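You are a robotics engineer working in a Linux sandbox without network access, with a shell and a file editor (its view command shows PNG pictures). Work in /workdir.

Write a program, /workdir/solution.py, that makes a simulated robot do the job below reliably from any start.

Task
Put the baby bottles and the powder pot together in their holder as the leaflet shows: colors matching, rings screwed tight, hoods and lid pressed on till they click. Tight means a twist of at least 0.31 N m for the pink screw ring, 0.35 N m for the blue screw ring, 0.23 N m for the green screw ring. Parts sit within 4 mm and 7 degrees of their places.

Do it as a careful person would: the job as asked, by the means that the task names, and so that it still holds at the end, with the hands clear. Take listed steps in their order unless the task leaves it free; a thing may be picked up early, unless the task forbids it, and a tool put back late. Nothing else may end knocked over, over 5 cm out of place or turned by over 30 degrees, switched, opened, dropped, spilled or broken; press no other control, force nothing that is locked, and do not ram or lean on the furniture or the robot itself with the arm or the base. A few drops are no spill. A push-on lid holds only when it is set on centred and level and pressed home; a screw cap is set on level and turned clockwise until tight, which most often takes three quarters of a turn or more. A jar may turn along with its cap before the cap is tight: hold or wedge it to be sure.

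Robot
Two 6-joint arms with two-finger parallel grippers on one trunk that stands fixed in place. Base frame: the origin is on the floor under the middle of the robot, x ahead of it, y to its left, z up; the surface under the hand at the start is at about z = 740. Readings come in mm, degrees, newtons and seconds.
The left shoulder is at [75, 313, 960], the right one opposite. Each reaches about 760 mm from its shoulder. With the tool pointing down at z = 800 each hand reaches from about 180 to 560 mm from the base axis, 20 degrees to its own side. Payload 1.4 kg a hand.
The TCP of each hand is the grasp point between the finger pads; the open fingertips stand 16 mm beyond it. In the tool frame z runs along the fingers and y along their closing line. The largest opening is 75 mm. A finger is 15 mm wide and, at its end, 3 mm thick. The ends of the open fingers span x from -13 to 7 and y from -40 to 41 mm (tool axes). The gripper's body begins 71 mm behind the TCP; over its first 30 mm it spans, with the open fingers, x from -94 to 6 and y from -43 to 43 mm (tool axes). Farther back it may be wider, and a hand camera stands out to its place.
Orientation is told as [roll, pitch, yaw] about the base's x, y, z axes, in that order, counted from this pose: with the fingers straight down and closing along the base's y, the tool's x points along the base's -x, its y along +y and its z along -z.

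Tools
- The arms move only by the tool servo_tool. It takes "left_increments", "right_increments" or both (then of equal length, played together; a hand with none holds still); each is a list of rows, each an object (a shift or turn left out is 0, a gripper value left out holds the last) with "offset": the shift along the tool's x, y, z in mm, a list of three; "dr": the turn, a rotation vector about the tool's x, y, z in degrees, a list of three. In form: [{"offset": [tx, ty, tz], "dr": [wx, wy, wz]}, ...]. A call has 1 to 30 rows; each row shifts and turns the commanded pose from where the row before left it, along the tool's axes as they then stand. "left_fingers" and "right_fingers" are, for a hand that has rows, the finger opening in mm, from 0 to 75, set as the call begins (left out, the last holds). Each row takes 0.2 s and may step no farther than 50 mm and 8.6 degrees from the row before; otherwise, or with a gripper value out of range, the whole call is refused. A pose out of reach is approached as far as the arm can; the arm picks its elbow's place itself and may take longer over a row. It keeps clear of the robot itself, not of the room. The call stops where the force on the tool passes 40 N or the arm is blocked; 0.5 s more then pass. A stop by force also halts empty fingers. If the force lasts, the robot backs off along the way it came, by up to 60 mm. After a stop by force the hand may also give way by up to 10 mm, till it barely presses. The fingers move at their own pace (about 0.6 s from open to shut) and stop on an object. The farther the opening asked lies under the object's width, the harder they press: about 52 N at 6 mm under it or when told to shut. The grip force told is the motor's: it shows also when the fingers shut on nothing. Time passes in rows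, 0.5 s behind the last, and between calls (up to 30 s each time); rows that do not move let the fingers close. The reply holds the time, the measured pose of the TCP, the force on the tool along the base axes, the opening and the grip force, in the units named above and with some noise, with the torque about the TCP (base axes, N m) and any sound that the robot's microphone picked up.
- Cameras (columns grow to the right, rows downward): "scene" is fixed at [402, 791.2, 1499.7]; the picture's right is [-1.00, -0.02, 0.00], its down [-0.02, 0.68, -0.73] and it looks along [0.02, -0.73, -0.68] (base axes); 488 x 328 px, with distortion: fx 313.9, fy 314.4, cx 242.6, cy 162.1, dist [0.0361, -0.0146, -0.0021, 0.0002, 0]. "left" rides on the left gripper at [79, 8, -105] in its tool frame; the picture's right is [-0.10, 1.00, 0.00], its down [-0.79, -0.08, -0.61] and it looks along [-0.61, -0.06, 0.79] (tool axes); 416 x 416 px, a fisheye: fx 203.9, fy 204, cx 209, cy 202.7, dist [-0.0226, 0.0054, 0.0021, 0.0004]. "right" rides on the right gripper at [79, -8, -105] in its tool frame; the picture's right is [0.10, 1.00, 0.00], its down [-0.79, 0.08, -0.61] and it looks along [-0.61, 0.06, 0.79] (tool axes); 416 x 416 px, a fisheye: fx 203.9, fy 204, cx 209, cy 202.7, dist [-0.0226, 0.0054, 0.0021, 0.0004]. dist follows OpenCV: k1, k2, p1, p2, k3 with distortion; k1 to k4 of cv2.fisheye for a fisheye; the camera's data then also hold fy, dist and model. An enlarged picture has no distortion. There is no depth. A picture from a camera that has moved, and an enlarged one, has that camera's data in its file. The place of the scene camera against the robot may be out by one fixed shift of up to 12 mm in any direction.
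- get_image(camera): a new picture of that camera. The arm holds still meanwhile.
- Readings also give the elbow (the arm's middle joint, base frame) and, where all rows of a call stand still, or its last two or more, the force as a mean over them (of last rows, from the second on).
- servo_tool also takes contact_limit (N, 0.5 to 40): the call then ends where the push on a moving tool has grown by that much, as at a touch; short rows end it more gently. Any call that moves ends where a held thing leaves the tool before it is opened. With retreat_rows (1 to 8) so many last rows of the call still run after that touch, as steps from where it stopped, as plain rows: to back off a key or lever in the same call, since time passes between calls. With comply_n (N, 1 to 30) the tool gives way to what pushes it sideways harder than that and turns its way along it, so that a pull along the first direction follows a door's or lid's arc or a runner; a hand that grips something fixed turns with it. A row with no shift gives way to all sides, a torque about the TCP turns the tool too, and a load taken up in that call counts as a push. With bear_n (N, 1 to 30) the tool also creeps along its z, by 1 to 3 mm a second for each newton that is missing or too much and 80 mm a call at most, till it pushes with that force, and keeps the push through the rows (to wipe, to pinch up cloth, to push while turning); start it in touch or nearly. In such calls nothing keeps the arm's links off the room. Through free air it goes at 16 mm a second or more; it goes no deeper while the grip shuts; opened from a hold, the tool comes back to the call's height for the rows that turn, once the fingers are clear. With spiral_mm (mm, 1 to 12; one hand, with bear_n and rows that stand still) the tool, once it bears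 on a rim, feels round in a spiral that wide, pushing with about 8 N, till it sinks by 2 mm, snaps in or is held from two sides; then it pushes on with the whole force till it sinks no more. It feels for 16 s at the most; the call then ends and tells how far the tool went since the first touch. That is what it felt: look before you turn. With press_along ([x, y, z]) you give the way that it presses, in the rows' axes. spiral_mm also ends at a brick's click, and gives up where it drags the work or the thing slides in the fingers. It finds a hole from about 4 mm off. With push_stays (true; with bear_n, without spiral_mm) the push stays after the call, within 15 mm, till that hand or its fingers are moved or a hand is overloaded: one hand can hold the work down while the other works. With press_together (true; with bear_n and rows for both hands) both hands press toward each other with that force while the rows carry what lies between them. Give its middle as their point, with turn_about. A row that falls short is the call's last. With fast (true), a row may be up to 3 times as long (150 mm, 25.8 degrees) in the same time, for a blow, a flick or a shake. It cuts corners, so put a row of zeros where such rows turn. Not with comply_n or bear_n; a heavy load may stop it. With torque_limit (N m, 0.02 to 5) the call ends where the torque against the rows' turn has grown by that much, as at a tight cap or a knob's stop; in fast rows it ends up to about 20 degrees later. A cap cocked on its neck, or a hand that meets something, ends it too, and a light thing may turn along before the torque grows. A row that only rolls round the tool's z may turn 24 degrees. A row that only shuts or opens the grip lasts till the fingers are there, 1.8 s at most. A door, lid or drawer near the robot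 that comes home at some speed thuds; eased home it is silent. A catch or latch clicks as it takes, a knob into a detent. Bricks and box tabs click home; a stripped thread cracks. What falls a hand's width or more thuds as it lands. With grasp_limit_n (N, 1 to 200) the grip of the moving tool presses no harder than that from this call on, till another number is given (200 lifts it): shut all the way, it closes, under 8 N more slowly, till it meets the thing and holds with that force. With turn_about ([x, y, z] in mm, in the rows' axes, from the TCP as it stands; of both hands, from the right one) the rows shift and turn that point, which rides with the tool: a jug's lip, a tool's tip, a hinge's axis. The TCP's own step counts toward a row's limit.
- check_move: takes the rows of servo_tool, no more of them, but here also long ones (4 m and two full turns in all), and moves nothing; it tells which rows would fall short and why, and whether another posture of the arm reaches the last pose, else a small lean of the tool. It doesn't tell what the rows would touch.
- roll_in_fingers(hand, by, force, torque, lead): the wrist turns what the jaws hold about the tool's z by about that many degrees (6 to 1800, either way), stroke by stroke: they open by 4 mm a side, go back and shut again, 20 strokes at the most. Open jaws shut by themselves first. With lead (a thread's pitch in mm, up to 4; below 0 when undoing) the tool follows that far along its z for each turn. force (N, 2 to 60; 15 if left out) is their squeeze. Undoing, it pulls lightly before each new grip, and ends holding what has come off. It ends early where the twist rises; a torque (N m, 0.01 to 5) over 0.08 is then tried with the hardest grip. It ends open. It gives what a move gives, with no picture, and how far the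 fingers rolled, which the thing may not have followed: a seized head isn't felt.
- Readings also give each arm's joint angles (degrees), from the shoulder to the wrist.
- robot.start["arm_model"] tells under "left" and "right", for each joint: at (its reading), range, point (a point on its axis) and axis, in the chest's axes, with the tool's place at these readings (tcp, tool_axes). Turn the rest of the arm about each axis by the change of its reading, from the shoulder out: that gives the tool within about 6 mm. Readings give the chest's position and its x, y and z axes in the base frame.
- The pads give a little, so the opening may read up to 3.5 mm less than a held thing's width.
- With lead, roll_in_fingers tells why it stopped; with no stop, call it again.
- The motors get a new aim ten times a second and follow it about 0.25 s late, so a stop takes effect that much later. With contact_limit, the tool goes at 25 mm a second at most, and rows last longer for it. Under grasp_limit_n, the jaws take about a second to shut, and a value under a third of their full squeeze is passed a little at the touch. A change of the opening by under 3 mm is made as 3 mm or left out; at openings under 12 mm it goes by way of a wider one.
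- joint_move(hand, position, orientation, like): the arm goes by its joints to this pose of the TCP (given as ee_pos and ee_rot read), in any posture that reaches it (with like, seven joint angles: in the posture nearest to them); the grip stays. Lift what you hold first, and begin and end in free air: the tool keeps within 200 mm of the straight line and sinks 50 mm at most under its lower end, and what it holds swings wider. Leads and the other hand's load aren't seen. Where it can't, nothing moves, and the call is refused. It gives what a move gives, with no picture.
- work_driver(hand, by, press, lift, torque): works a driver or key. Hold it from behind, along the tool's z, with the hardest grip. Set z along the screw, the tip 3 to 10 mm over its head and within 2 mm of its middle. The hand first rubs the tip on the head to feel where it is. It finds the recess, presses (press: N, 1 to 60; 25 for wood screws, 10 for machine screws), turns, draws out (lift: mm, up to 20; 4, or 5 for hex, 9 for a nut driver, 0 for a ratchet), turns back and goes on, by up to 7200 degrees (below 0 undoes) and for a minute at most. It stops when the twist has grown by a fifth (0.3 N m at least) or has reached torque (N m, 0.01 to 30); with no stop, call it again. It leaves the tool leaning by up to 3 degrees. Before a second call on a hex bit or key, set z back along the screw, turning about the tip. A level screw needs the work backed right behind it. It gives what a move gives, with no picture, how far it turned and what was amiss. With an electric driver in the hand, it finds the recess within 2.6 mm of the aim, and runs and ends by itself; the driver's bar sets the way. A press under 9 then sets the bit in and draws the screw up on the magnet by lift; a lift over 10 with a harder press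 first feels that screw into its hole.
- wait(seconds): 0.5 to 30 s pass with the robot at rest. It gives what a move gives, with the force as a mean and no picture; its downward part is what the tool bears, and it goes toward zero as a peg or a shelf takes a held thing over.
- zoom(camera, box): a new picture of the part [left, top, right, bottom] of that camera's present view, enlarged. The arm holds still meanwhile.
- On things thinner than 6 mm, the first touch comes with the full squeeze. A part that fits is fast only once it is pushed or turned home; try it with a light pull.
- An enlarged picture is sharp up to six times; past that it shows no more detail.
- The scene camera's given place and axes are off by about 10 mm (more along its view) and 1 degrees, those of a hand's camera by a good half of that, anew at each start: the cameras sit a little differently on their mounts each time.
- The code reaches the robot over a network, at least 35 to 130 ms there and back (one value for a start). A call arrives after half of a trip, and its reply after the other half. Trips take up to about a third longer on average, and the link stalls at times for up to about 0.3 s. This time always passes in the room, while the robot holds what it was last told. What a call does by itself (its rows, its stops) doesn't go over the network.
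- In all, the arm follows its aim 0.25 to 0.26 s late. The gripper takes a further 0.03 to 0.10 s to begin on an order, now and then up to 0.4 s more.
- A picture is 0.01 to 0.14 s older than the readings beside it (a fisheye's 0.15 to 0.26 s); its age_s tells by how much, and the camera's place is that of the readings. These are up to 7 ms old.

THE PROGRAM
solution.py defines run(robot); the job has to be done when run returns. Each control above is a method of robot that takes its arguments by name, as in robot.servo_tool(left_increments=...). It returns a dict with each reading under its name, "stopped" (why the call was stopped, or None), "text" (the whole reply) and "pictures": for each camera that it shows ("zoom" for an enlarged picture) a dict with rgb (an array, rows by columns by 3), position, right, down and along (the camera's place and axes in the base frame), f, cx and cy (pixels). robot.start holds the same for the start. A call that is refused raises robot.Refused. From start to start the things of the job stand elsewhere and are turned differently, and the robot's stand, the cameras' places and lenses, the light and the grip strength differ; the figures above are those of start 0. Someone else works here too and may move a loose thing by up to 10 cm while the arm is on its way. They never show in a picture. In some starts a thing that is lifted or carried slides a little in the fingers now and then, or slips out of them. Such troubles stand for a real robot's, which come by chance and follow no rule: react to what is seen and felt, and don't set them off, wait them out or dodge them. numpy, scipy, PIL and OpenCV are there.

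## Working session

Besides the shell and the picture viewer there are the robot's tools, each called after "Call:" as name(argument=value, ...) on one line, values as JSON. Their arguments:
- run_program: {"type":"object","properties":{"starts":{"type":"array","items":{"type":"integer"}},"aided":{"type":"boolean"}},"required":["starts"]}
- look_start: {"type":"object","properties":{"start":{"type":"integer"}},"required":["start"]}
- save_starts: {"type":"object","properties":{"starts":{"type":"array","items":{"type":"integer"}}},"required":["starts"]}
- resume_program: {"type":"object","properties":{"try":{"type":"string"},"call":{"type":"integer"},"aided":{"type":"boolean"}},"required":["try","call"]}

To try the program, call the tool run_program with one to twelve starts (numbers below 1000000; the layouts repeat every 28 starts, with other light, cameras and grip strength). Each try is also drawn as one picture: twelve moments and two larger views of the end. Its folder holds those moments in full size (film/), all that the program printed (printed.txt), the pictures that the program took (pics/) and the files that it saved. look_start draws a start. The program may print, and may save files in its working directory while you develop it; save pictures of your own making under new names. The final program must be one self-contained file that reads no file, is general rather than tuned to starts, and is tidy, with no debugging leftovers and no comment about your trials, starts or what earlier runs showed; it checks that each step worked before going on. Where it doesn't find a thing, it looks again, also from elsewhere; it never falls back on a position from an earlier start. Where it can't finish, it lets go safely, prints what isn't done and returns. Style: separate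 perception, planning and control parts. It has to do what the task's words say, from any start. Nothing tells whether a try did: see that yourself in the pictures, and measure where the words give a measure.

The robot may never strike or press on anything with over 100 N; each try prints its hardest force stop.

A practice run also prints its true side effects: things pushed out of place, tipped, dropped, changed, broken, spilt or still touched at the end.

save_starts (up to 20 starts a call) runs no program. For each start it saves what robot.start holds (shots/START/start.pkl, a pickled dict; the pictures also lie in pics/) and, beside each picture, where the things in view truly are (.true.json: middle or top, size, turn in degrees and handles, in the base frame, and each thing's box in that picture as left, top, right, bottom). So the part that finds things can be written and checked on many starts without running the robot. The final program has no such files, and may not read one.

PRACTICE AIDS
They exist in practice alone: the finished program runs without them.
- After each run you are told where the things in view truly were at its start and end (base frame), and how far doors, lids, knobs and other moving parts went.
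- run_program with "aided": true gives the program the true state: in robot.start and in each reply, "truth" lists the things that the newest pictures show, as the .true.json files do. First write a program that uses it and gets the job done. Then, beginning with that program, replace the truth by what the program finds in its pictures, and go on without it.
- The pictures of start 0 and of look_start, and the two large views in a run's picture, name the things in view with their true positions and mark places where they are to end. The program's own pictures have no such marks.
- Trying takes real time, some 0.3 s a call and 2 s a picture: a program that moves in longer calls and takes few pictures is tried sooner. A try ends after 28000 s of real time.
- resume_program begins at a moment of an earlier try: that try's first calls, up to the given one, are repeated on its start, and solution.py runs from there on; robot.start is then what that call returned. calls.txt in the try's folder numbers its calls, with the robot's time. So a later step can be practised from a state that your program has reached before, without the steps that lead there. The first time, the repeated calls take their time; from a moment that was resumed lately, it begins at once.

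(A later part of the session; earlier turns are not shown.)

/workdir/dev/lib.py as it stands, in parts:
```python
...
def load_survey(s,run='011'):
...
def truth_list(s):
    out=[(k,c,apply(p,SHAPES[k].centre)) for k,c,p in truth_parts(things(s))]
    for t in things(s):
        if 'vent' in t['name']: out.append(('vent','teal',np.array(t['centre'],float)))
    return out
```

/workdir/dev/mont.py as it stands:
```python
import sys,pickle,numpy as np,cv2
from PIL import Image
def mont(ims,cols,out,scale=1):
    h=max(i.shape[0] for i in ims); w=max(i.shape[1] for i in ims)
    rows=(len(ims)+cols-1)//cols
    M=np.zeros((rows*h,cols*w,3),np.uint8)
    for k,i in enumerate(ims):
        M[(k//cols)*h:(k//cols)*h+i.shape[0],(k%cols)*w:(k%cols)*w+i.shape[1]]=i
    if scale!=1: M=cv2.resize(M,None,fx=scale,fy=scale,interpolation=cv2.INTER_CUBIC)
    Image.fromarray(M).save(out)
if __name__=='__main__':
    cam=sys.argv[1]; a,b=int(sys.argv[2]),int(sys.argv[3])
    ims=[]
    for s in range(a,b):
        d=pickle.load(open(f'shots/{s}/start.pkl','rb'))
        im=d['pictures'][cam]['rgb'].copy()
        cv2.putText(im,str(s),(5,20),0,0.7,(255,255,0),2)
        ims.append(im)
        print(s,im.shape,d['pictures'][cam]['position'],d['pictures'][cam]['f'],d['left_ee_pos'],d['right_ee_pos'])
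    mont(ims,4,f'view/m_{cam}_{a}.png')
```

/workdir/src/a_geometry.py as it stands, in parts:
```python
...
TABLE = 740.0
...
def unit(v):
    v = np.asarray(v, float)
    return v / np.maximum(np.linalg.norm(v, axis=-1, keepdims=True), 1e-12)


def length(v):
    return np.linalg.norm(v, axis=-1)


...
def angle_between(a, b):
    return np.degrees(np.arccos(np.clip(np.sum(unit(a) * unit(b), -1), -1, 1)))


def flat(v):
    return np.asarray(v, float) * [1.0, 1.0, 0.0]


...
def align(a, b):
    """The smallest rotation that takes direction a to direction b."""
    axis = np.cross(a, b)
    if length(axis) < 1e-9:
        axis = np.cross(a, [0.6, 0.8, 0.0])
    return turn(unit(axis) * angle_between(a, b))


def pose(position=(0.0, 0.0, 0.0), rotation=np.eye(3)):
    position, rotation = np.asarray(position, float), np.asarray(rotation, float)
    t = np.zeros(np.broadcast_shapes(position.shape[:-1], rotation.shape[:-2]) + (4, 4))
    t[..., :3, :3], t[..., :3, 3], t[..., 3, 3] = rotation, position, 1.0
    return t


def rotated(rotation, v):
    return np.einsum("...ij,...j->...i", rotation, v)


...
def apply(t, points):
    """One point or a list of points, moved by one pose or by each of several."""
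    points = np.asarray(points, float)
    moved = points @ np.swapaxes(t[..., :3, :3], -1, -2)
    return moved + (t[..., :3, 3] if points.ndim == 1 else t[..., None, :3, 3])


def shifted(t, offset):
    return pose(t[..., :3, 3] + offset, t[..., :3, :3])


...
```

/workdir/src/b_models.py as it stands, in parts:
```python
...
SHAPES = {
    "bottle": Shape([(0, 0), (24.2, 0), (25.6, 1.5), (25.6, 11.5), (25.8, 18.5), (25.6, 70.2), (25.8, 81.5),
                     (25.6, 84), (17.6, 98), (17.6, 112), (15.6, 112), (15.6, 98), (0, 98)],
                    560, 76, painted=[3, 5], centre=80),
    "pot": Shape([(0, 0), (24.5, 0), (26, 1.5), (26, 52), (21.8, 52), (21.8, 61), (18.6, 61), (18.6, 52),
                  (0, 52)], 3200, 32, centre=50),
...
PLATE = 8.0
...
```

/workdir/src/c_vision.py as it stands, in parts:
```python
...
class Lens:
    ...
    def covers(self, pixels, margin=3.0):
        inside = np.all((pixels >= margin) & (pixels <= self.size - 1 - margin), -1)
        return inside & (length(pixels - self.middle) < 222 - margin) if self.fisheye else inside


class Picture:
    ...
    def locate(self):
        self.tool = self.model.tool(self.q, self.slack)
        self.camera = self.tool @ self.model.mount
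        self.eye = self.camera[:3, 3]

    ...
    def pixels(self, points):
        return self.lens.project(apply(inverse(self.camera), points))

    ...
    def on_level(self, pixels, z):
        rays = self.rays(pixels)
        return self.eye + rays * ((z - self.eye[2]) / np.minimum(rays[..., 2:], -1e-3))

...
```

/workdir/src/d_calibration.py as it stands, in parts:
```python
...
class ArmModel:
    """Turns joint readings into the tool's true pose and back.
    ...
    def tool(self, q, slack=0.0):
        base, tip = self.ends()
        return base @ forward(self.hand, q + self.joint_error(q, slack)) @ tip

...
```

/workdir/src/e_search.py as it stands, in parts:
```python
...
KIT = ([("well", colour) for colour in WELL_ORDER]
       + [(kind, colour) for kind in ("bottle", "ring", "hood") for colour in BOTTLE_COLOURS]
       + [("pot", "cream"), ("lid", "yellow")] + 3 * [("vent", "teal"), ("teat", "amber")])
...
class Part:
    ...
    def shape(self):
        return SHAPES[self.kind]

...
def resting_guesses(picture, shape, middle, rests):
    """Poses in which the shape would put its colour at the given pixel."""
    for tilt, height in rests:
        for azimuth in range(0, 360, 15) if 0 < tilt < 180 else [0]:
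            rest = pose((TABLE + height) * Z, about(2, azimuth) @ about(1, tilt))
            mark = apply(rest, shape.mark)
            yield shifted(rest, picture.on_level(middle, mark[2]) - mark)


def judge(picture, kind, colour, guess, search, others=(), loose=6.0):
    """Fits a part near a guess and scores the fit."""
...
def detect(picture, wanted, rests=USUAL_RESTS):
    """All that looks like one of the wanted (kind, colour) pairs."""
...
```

View /workdir/view/a.png

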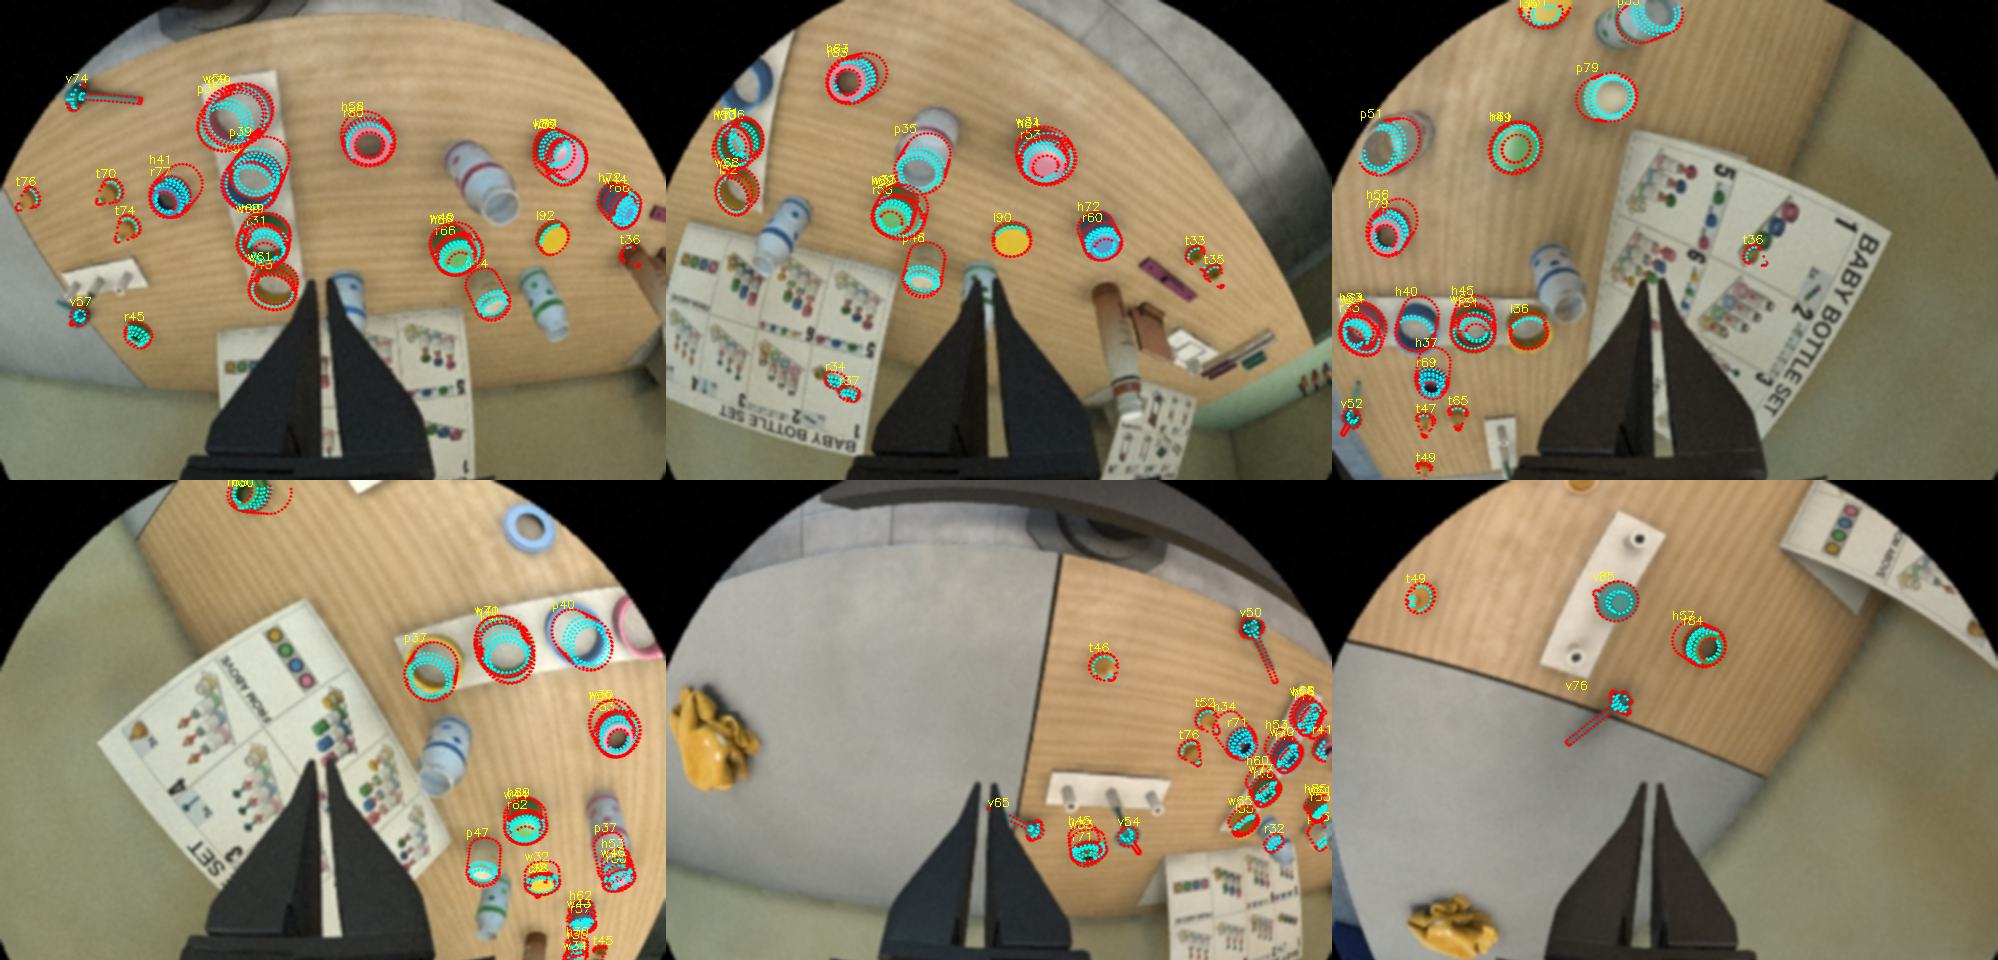

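```bash
cd /workdir && python3 - <<'EOF'
s=open('/workdir/src/e_search.py').read()
s=s.replace('''            yield shifted(rest, picture.on_level(middle, mark[2]) - mark)
''','''            spot = picture.on_level(middle, mark[2])
            bulge = 0.0 if shape.painted.all() or 0 < tilt < 180 else 0.75 * shape.radius
            yield shifted(rest, spot - mark + bulge * unit(flat(spot - picture.eye)))
''')
s+='''

def calibrate(models, tracks):
    """Adjusts the arm models so that all sightings of each part agree; tracks holds a list for each part."""
    sightings = [(index, sighting) for index, track in enumerate(tracks) for sighting in track]
    owner = np.array([index for index, _ in sightings])
    hands = np.array([s.picture.model.hand for _, s in sightings])
    q, slack = (np.array([getattr(s.picture, key) for _, s in sightings]) for key in ("q", "slack"))
    seen = np.array([apply(s.seen, SHAPES[s.kind].centre) for _, s in sightings])
    distance = length(seen)[:, None]
    doubt = np.array([[2.0 if s.kind in ("teat", "vent", "well") else 1.0] for _, s in sightings])
    spots = np.array([np.median([s.part.centre for s in track], 0) for track in tracks])
    kinds = [track[0].kind for track in tracks]
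    levels = np.array([TABLE + SHAPES[kind].centre[2] + PLATE * (kind == "well") for kind in kinds])
    loose = np.array([100.0 if kind == "vent" else 0.5 for kind in kinds])
    size = len(ArmModel.USUAL)

    def misfit(x):
        cameras, terms = np.zeros((len(seen), 4, 4)), []
        for k, model in enumerate(models):
            own = hands == model.hand
            terms.append(x[k * size:(k + 1) * size])
            model.errors = model.USUAL + model.SPREAD * terms[-1]
            cameras[own] = model.tool(q[own], slack[own]) @ model.mount
        centres = spots + x[len(models) * size:].reshape(-1, 3)
        expected = rotated(np.swapaxes(cameras[:, :3, :3], 1, 2), centres[owner] - cameras[:, :3, 3])
        across = (unit(expected) - unit(seen)) * distance / (0.5 + 0.0015 * distance) / np.sqrt(doubt)
        deep = (length(expected)[:, None] / distance - 1) / (0.025 * doubt ** 2)
        return np.concatenate([across.ravel(), deep.ravel(), (centres[:, 2] - levels) / loose] + terms)

    x = np.concatenate([(m.errors - m.USUAL) / m.SPREAD for m in models] + [np.zeros(spots.size)])
    for loss, scale in (("soft_l1", 3.0), ("cauchy", 2.5)):
        x = least_squares(misfit, x, loss=loss, f_scale=scale, max_nfev=25, ftol=1e-4).x
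    misses = misfit(x)[:seen.size]
    return float(np.median(np.abs(misses)))


def gather(sightings, wanted, radius, taken=()):
    """The best supported place for each wanted part, as lists of sightings; no two share a place."""
    centres = np.array([s.part.centre for s in sightings]).reshape(-1, 3)
    groups = []
    for seed, centre in zip(sightings, centres):
        best = {}
        for other, near in zip(sightings, length((centres - centre)[:, :2]) < radius):
            rival = best.get(id(other.picture))
            if near and (other.kind, other.colour) == (seed.kind, seed.colour) and (not rival or other.score > rival.score):
                best[id(other.picture)] = other
        groups.append(list(best.values()))
    groups.sort(key=lambda group: -sum(s.score ** 3 for s in group))
    tracks, missing, taken = [], list(wanted), list(taken)
    for group in groups:
        centre = np.median([s.part.centre for s in group], 0)
        if (group[0].kind, group[0].colour) in missing and all(length(flat(centre - t)) > 28 for t in taken):
            missing.remove((group[0].kind, group[0].colour))
            tracks.append(group)
            taken.append(centre)
    return tracks


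def merged(track):
    """One part out of its sightings."""
    parts = [sighting.part for sighting in track]
    weights = np.array([s.score ** 4 / length(s.seen[:3, 3]) ** 2 for s in track])
    axes = np.array([part.axis for part in parts])
    leader = max(axes, key=lambda axis: weights[angle_between(axes, axis) < 20].sum())
    weights = weights * (angle_between(axes, leader) < 20)
    axis = unit(weights @ axes) if leader[2] < 0.9 else Z
    centre = weights @ np.array([part.centre for part in parts]) / weights.sum()
    place = pose(centre - parts[0].shape.centre[2] * axis, align(Z, axis))
    return Part(parts[0].kind, parts[0].colour, place, max(part.score for part in parts))


def neighbours(parts, part, reach=170.0):
    return [(other.shape, other.pose) for other in parts
            if other is not part and length(flat(other.centre - part.centre)) < reach]


def take_stock(pictures, sightings):
    """Calibrates the arms on the survey pictures and tells where the parts are."""
    models = list({id(picture.model): picture.model for picture in pictures}.values())
    single = [item for item in KIT if KIT.count(item) == 1]
    for wanted, radius, least in ((single, 60.0, 0.55), (KIT, 20.0, 0.5)):
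        tracks = gather([s for s in sightings if s.score > least], wanted, radius)
        calibrate(models, [track for track in tracks if len(track) > 1])
        for picture in pictures:
            picture.locate()
    parts = [merged(track) for track in gather(sightings, KIT, 16.0)]
    tracks = []
    for part in parts:
        near = [p for p in pictures if length(part.centre - p.eye) < 620 and p.lens.covers(p.pixels(part.centre))]
        again = [judge(p, part.kind, part.colour, part.pose, 5.0, neighbours(parts, part), 1.5) for p in near]
        tracks.append([sighting for sighting in again if sighting.score > 0.42])
    tracks = [track for track in tracks if len(track) > 1]
    misfit = calibrate(models, tracks)
    for picture in pictures:
        picture.locate()
    return [merged(track) for track in tracks], misfit, tracks
'''
open('/workdir/src/e_search.py','w').write(s)
EOF
cat > dev/t7.py <<'EOF'
from lib import *
for s in map(int,sys.argv[1:]):
    t0=time.time(); arms,pics=load_survey(s)
    S=[x for p in pics for x in detect(p,KIT)]; t1=time.time()
    parts,mis,tracks=take_stock(pics,S); print('start',s,'time %.0f %.0f'%(t1-t0,time.time()-t1),'misfit %.2f'%mis,len(parts))
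    for h,a in arms.items(): print('  ',h,a.model.errors[:6],a.model.errors[7:11],a.model.errors[12:17],a.model.errors[18:])
    T=truth_list(s); out=[]
    for p,t in zip(parts,tracks):
        c=p.centre if p.kind!='vent' else apply(p.pose,[0,0,50])
        d=min([c-x for k,cc,x in T if (k,cc)==(p.kind,p.colour)],key=length,default=None)
        out.append('%s n%d %.2f/%.2f %s'%(p.name,len(t),np.median([x.score for x in t]),p.score,c.round() if d is None else d.round().astype(int)))
    print('   '+'; '.join(sorted(out)))
    pickle.dump(({h:(a.model.errors,a.model.mount) for h,a in arms.items()},[(p.kind,p.colour,p.pose) for p in parts]),open(f'stock{s}.pkl','wb'))
EOF
cd dev && (python3 t7.py 0 2 7 8 > o1.txt 2>&1 & python3 t7.py 9 11 20 24 > o2.txt 2>&1; wait; cat o1.txt o2.txt)
```

```text
start 0 time 19 31 misfit 0.22 21
   left [0.06 0.72 0.35 0.89 0.7  1.45] [0.01 0.03 0.2  0.03] [ 4.11 -0.78  0.09  0.09 -1.25] [-0.54  0.56  0.52  0.05  0.04 -0.06]
   right [ 0.25 -0.36  0.33 -1.06  1.18 -2.39] [ 0.02  0.03  0.07 -0.  ] [-4.11  0.78 -1.98  0.01 -1.01] [-0.14  0.59  0.25 -0.29 -0.27 -0.08]
   amber teat n11 0.70/0.75 [ 0 -4 -1]; amber teat n7 0.62/0.77 [-8 -1 12]; amber teat n9 0.66/0.76 [-11  -3  15]; blue bottle n3 0.45/0.46 [ 2 -1 -2]; blue hood n11 0.73/0.81 [ 3  0 -5]; blue ring n11 0.68/0.79 [ 0 -3 -3]; blue well n13 0.65/0.77 [ 6 -3 -8]; cream pot n9 0.75/0.91 [-1  0  5]; green bottle n6 0.54/0.73 [ 1  0 -1]; green hood n4 0.93/0.95 [734. 340. 763.]; green ring n11 0.82/0.88 [ 0 -3  1]; green well n12 0.69/0.77 [ 7 -2 -8]; pink bottle n8 0.65/0.86 [1 0 0]; pink hood n9 0.92/0.94 [ 1  1 -5]; pink ring n13 0.86/0.90 [ 0 -2  4]; pink well n10 0.65/0.75 [-1 -1  3]; teal vent n11 0.63/0.80 [ 2 -2 -3]; teal vent n7 0.66/0.72 [ 2 -3 -2]; teal vent n8 0.59/0.72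 [ 1 -1 -2]; yellow lid n11 0.92/0.96 [448. 198. 750.]; yellow well n10 0.62/0.69 [ 10  -4 -10]
start 2 time 18 22 misfit 0.31 20
   left [-0.78  0.09  0.25  0.46 -0.77 -3.15] [0.03 0.01 0.22 0.06] [ 6.28  1.3   0.88 -0.05 -0.44] [-1.52  0.72 -0.32  0.08 -0.02 -0.  ]
   right [-0.35 -0.26 -0.74 -1.88 -2.34  0.77] [ 0.04 -0.03  0.36  0.04] [-6.27 -1.3  -2.36 -0.15 -0.35] [-0.49  1.18 -0.04 -0.2  -0.3  -0.05]
   amber teat n10 0.64/0.78 [ 5  4 -2]; amber teat n12 0.65/0.82 [ 1  4 10]; amber teat n8 0.69/0.77 [ 8  3 -9]; blue hood n11 0.71/0.78 [ 4  6 -6]; blue ring n11 0.78/0.84 [5 3 0]; blue well n13 0.60/0.68 [ 6  4 -7]; cream pot n11 0.59/0.79 [2 5 5]; green bottle n6 0.61/0.70 [1 5 2]; green hood n12 0.90/0.94 [324.  69. 763.]; green ring n9 0.82/0.88 [6 3 1]; green well n14 0.62/0.74 [ 6  4 -4]; pink bottle n3 0.53/0.56 [  2 -13  15]; pink hood n9 0.90/0.92 [ 2  7 -5]; pink ring n14 0.86/0.91 [2 4 7]; pink well n14 0.69/0.75 [1 5 8]; teal vent n12 0.67/0.81 [ 6  5 -3]; teal vent n8 0.61/0.84 [6 4 0]; teal vent n8 0.68/0.76 [ 8  4 -3]; yellow lid n11 0.94/0.96 [437. 375. 747.]; yellow well n12 0.56/0.66 [ 8  3 -6]
start 7 time 16 20 misfit 0.29 20
   left [ 0.51  0.38 -0.57 -1.75  0.47  0.84] [ 0.04 -0.11  0.04  0.05] [-4.28  1.25 -2.22 -0.08 -0.81] [-1.28  0.63  0.19  0.35 -0.3  -0.06]
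   right [ 0.27  0.08 -0.09  0.93  1.7   1.13] [ 0.01 -0.01  0.34  0.11] [ 4.28 -1.25 -1.56  0.11 -0.53] [-0.57  0.45 -0.34 -0.42 -0.37 -0.01]
   amber teat n8 0.58/0.71 [ 5 -5 -3]; amber teat n9 0.62/0.77 [ 0 -3  7]; amber teat n9 0.62/0.82 [ 0 -5  3]; blue hood n12 0.63/0.77 [ 8 -5 -7]; blue ring n9 0.78/0.87 [ 5 -7 -3]; blue well n3 0.52/0.53 [ 8 -4 -4]; cream pot n8 0.65/0.78 [ 2 -2  9]; green bottle n6 0.51/0.58 [-8 -4 13]; green hood n13 0.89/0.92 [505.  87. 762.]; green ring n8 0.76/0.87 [ 4 -5  0]; green well n6 0.71/0.77 [ 11  -7 -10]; pink bottle n6 0.69/0.70 [-3  4 11]; pink hood n10 0.89/0.92 [ 9 -1 -4]; pink ring n14 0.83/0.93 [ 2 -3  5]; pink well n3 0.67/0.73 [-2 -4  8]; teal vent n3 0.48/0.55 [ 3 -9  9]; teal vent n8 0.55/0.74 [ 4 -4 -4]; teal vent n9 0.50/0.72 [ 7 -4 -7]; yellow lid n11 0.90/0.95 [599. 107. 746.]; yellow well n7 0.52/0.64 [ 12  -7 -11]
start 8 time 16 18 misfit 0.25 21
   left [ 0.57 -0.16 -0.46  1.21  2.09 -2.21] [0.   0.05 0.08 0.09] [-3.89 -1.43 -0.95 -0.19 -0.27] [-0.06  0.59 -0.09  0.19 -0.15 -0.  ]
   right [ 0.34  0.24 -0.78  5.32  1.85  0.74] [-0.03 -0.19  0.21  0.09] [ 3.89  1.43 -9.91  0.01 -0.48] [-0.4   0.67  0.72  0.05 -0.3  -0.03]
   amber teat n12 0.59/0.82 [-9 -1 -6]; amber teat n7 0.62/0.76 [-10  -7  -9]; amber teat n8 0.71/0.84 [-12  -1   4]; blue bottle n3 0.48/0.48 [-13   1   7]; blue hood n11 0.68/0.72 [-9  1 -5]; blue ring n12 0.79/0.84 [-11  -2   1]; blue well n11 0.61/0.75 [-7 -3 -5]; cream pot n11 0.70/0.90 [-9  1  3]; green bottle n8 0.57/0.78 [-4 -4 -7]; green hood n12 0.85/0.94 [309. 212. 764.]; green ring n7 0.84/0.89 [-11  -2   3]; green well n12 0.68/0.74 [-7 -3 -7]; pink bottle n9 0.60/0.72 [-10   1   4]; pink hood n12 0.90/0.91 [-7  0 -4]; pink ring n12 0.82/0.88 [-11  -2   3]; pink well n12 0.71/0.75 [-11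   0   7]; teal vent n7 0.64/0.77 [-8 -6 -7]; teal vent n7 0.73/0.79 [-11  -3   0]; teal vent n9 0.75/0.79 [-11  -2  -3]; yellow lid n9 0.91/0.96 [495. 343. 749.]; yellow well n6 0.53/0.72 [ -1 -15 -16]
start 9 time 17 33 misfit 0.33 20
   left [ 0.1   0.21  0.04 -3.09 -1.26  1.36] [ 0.03 -0.07  0.11  0.05] [-13.26   4.81  -0.47   0.09  -0.78] [-1.92  0.09  0.37  0.33 -0.03 -0.03]
   right [-0.47 -0.28 -0.37  6.13 -1.31 -0.39] [ 0.02 -0.35  0.15  0.01] [ 13.26  -4.81 -11.27   0.09  -0.14] [ 0.01 -0.27  1.31 -0.11 -0.18  0.01]
   amber teat n12 0.56/0.71 [-2 -5 -3]; amber teat n13 0.50/0.76 [-3  0  8]; amber teat n13 0.52/0.84 [-3  1  6]; blue hood n4 0.73/0.79 [10  5 -9]; blue ring n11 0.70/0.83 [ 1 -1 -1]; blue well n6 0.58/0.68 [  4   2 -10]; cream pot n6 0.49/0.75 [ 2 -3  5]; green bottle n6 0.58/0.69 [-1 -5  8]; green hood n7 0.87/0.90 [481. 441. 766.]; green ring n10 0.76/0.85 [ 2 -4 -2]; green well n10 0.69/0.73 [ 3 -2 -5]; pink bottle n3 0.56/0.66 [ 4  1 -3]; pink hood n7 0.85/0.93 [ 5  2 -4]; pink ring n8 0.85/0.89 [3 0 2]; pink well n9 0.59/0.64 [ 1  0 -1]; teal vent n11 0.51/0.93 [-1 -4 -2]; teal vent n9 0.54/0.79 [ 1 -1 -1]; teal vent n9 0.76/0.82 [ 2 -5 -6]; yellow lid n7 0.93/0.95 [463. 601. 745.]; yellow well n9 0.55/0.63 [ 0 -2  4]
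start 11 time 17 24 misfit 0.23 19
   left [-0.01 -0.38 -0.5  -1.67 -0.01 -2.59] [ 0.04 -0.05  0.22  0.02] [-12.3    0.11  -0.79  -0.24   0.02] [-0.78  0.32  0.21  0.16 -0.14  0.02]
   right [-0.55  0.24 -0.52  4.17 -2.44 -5.33] [ 0.02 -0.05  0.28 -0.  ] [12.3  -0.11 -2.6  -0.31 -0.56] [-0.41  0.11  0.54 -0.24 -0.17 -0.06]
   amber teat n11 0.57/0.77 [-4 -2  3]; amber teat n9 0.64/0.70 [ 2 -1 -4]; amber teat n9 0.64/0.74 [ 0 -1 -6]; blue hood n8 0.76/0.86 [ 2  0 -7]; blue ring n5 0.80/0.86 [ 9  2 -7]; blue well n12 0.63/0.69 [ 1  2 -7]; green bottle n9 0.61/0.67 [-11   1   8]; green hood n13 0.90/0.94 [395. -45. 763.]; green ring n11 0.79/0.90 [-1  0  2]; green well n12 0.69/0.74 [ 2  2 -9]; pink bottle n7 0.68/0.77 [-17   1  12]; pink hood n10 0.89/0.92 [-2  3 -4]; pink ring n13 0.85/0.90 [-3  1  3]; pink well n11 0.66/0.75 [-6  2  8]; teal vent n14 0.65/0.84 [-2  2 -3]; teal vent n7 0.68/0.78 [ 7  1 -8]; teal vent n9 0.78/0.83 [ 0 -3 -4]; yellow lid n8 0.90/0.94 [599. 403. 746.]; yellow well n11 0.58/0.64 [ 1  3 -7]
start 20 time 18 19 misfit 0.29 20
   left [-0.04  0.22 -0.2   0.56 -0.55  2.96] [ 0.02 -0.03  0.17  0.01] [-0.86  3.34 -1.26  0.05 -0.72] [-0.3   0.2   0.13  0.05 -0.34 -0.06]
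   right [-0.1   0.07 -0.57  1.66 -0.12  0.28] [ 0.01  0.02 -0.01  0.13] [ 0.86 -3.34 -3.11  0.09 -0.55] [-0.31  0.93 -0.07 -0.17 -0.25 -0.05]
   amber teat n7 0.63/0.73 [-4 -6 -3]; amber teat n9 0.53/0.75 [-3  1  2]; amber teat n9 0.63/0.73 [-4 -3 -2]; blue hood n12 0.61/0.69 [-2 -2 -6]; blue ring n9 0.78/0.86 [-5 -4  0]; blue well n11 0.53/0.68 [  0  -6 -10]; cream pot n10 0.69/0.85 [-5 -4  6]; green bottle n8 0.54/0.65 [-2 -1  1]; green hood n14 0.92/0.94 [500. -43. 760.]; green ring n9 0.84/0.90 [-4 -3  3]; green well n12 0.66/0.72 [-2 -4 -6]; pink bottle n7 0.72/0.83 [-3  0  5]; pink hood n12 0.90/0.93 [ 1 -1 -4]; pink ring n7 0.83/0.85 [-6 -2  4]; pink well n13 0.61/0.72 [-6 -4  9]; teal vent n10 0.62/0.85 [ 0 -5 -6]; teal vent n8 0.62/0.83 [ 0 -8 -6]; teal vent n8 0.68/0.78 [-3 -6 -6]; yellow lid n14 0.92/0.95 [470.  80. 746.]; yellow well n7 0.56/0.65 [-3 -4 -1]
start 24 time 15 18 misfit 0.28 20
   left [ 0.29 -0.08  0.14 -1.04  0.34 -0.29] [ 0.06 -0.03  0.21  0.03] [-4.36  0.97 -0.32 -0.01 -0.82] [-1.21  1.    0.55  0.19 -0.16 -0.05]
   right [ 0.07  0.   -0.11  1.36  0.04 -1.05] [ 0.01  0.07  0.38 -0.02] [ 4.36 -0.97 -1.61  0.03 -0.78] [ 0.22  0.33 -0.12 -0.4  -0.38 -0.04]
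   amber teat n12 0.59/0.73 [-4 -2  2]; amber teat n14 0.58/0.79 [-4  1  4]; amber teat n9 0.62/0.78 [-13   3  12]; blue bottle n4 0.46/0.52 [-5 -1  5]; blue hood n9 0.80/0.83 [ 7 -1 -8]; blue ring n9 0.65/0.74 [ 1 -1 -3]; blue well n10 0.59/0.76 [  6  -2 -10]; cream pot n7 0.72/0.86 [-2 -3  8]; green bottle n6 0.51/0.58 [-1  1  2]; green hood n10 0.90/0.93 [418. 388. 763.]; green ring n13 0.75/0.83 [-2  0 -1]; green well n12 0.65/0.74 [ 3  0 -7]; pink bottle n4 0.65/0.80 [-7 -2  7]; pink hood n9 0.89/0.93 [ 1  0 -2]; pink ring n11 0.86/0.88 [-2  0  4]; pink well n9 0.71/0.77 [-2  0  6]; teal vent n2 0.54/0.62 [-7  5  8]; teal vent n7 0.72/0.77 [ 0 -1 -4]; yellow lid n9 0.88/0.93 [459. 563. 748.]; yellow well n13 0.59/0.63 [  4   0 -10]
```

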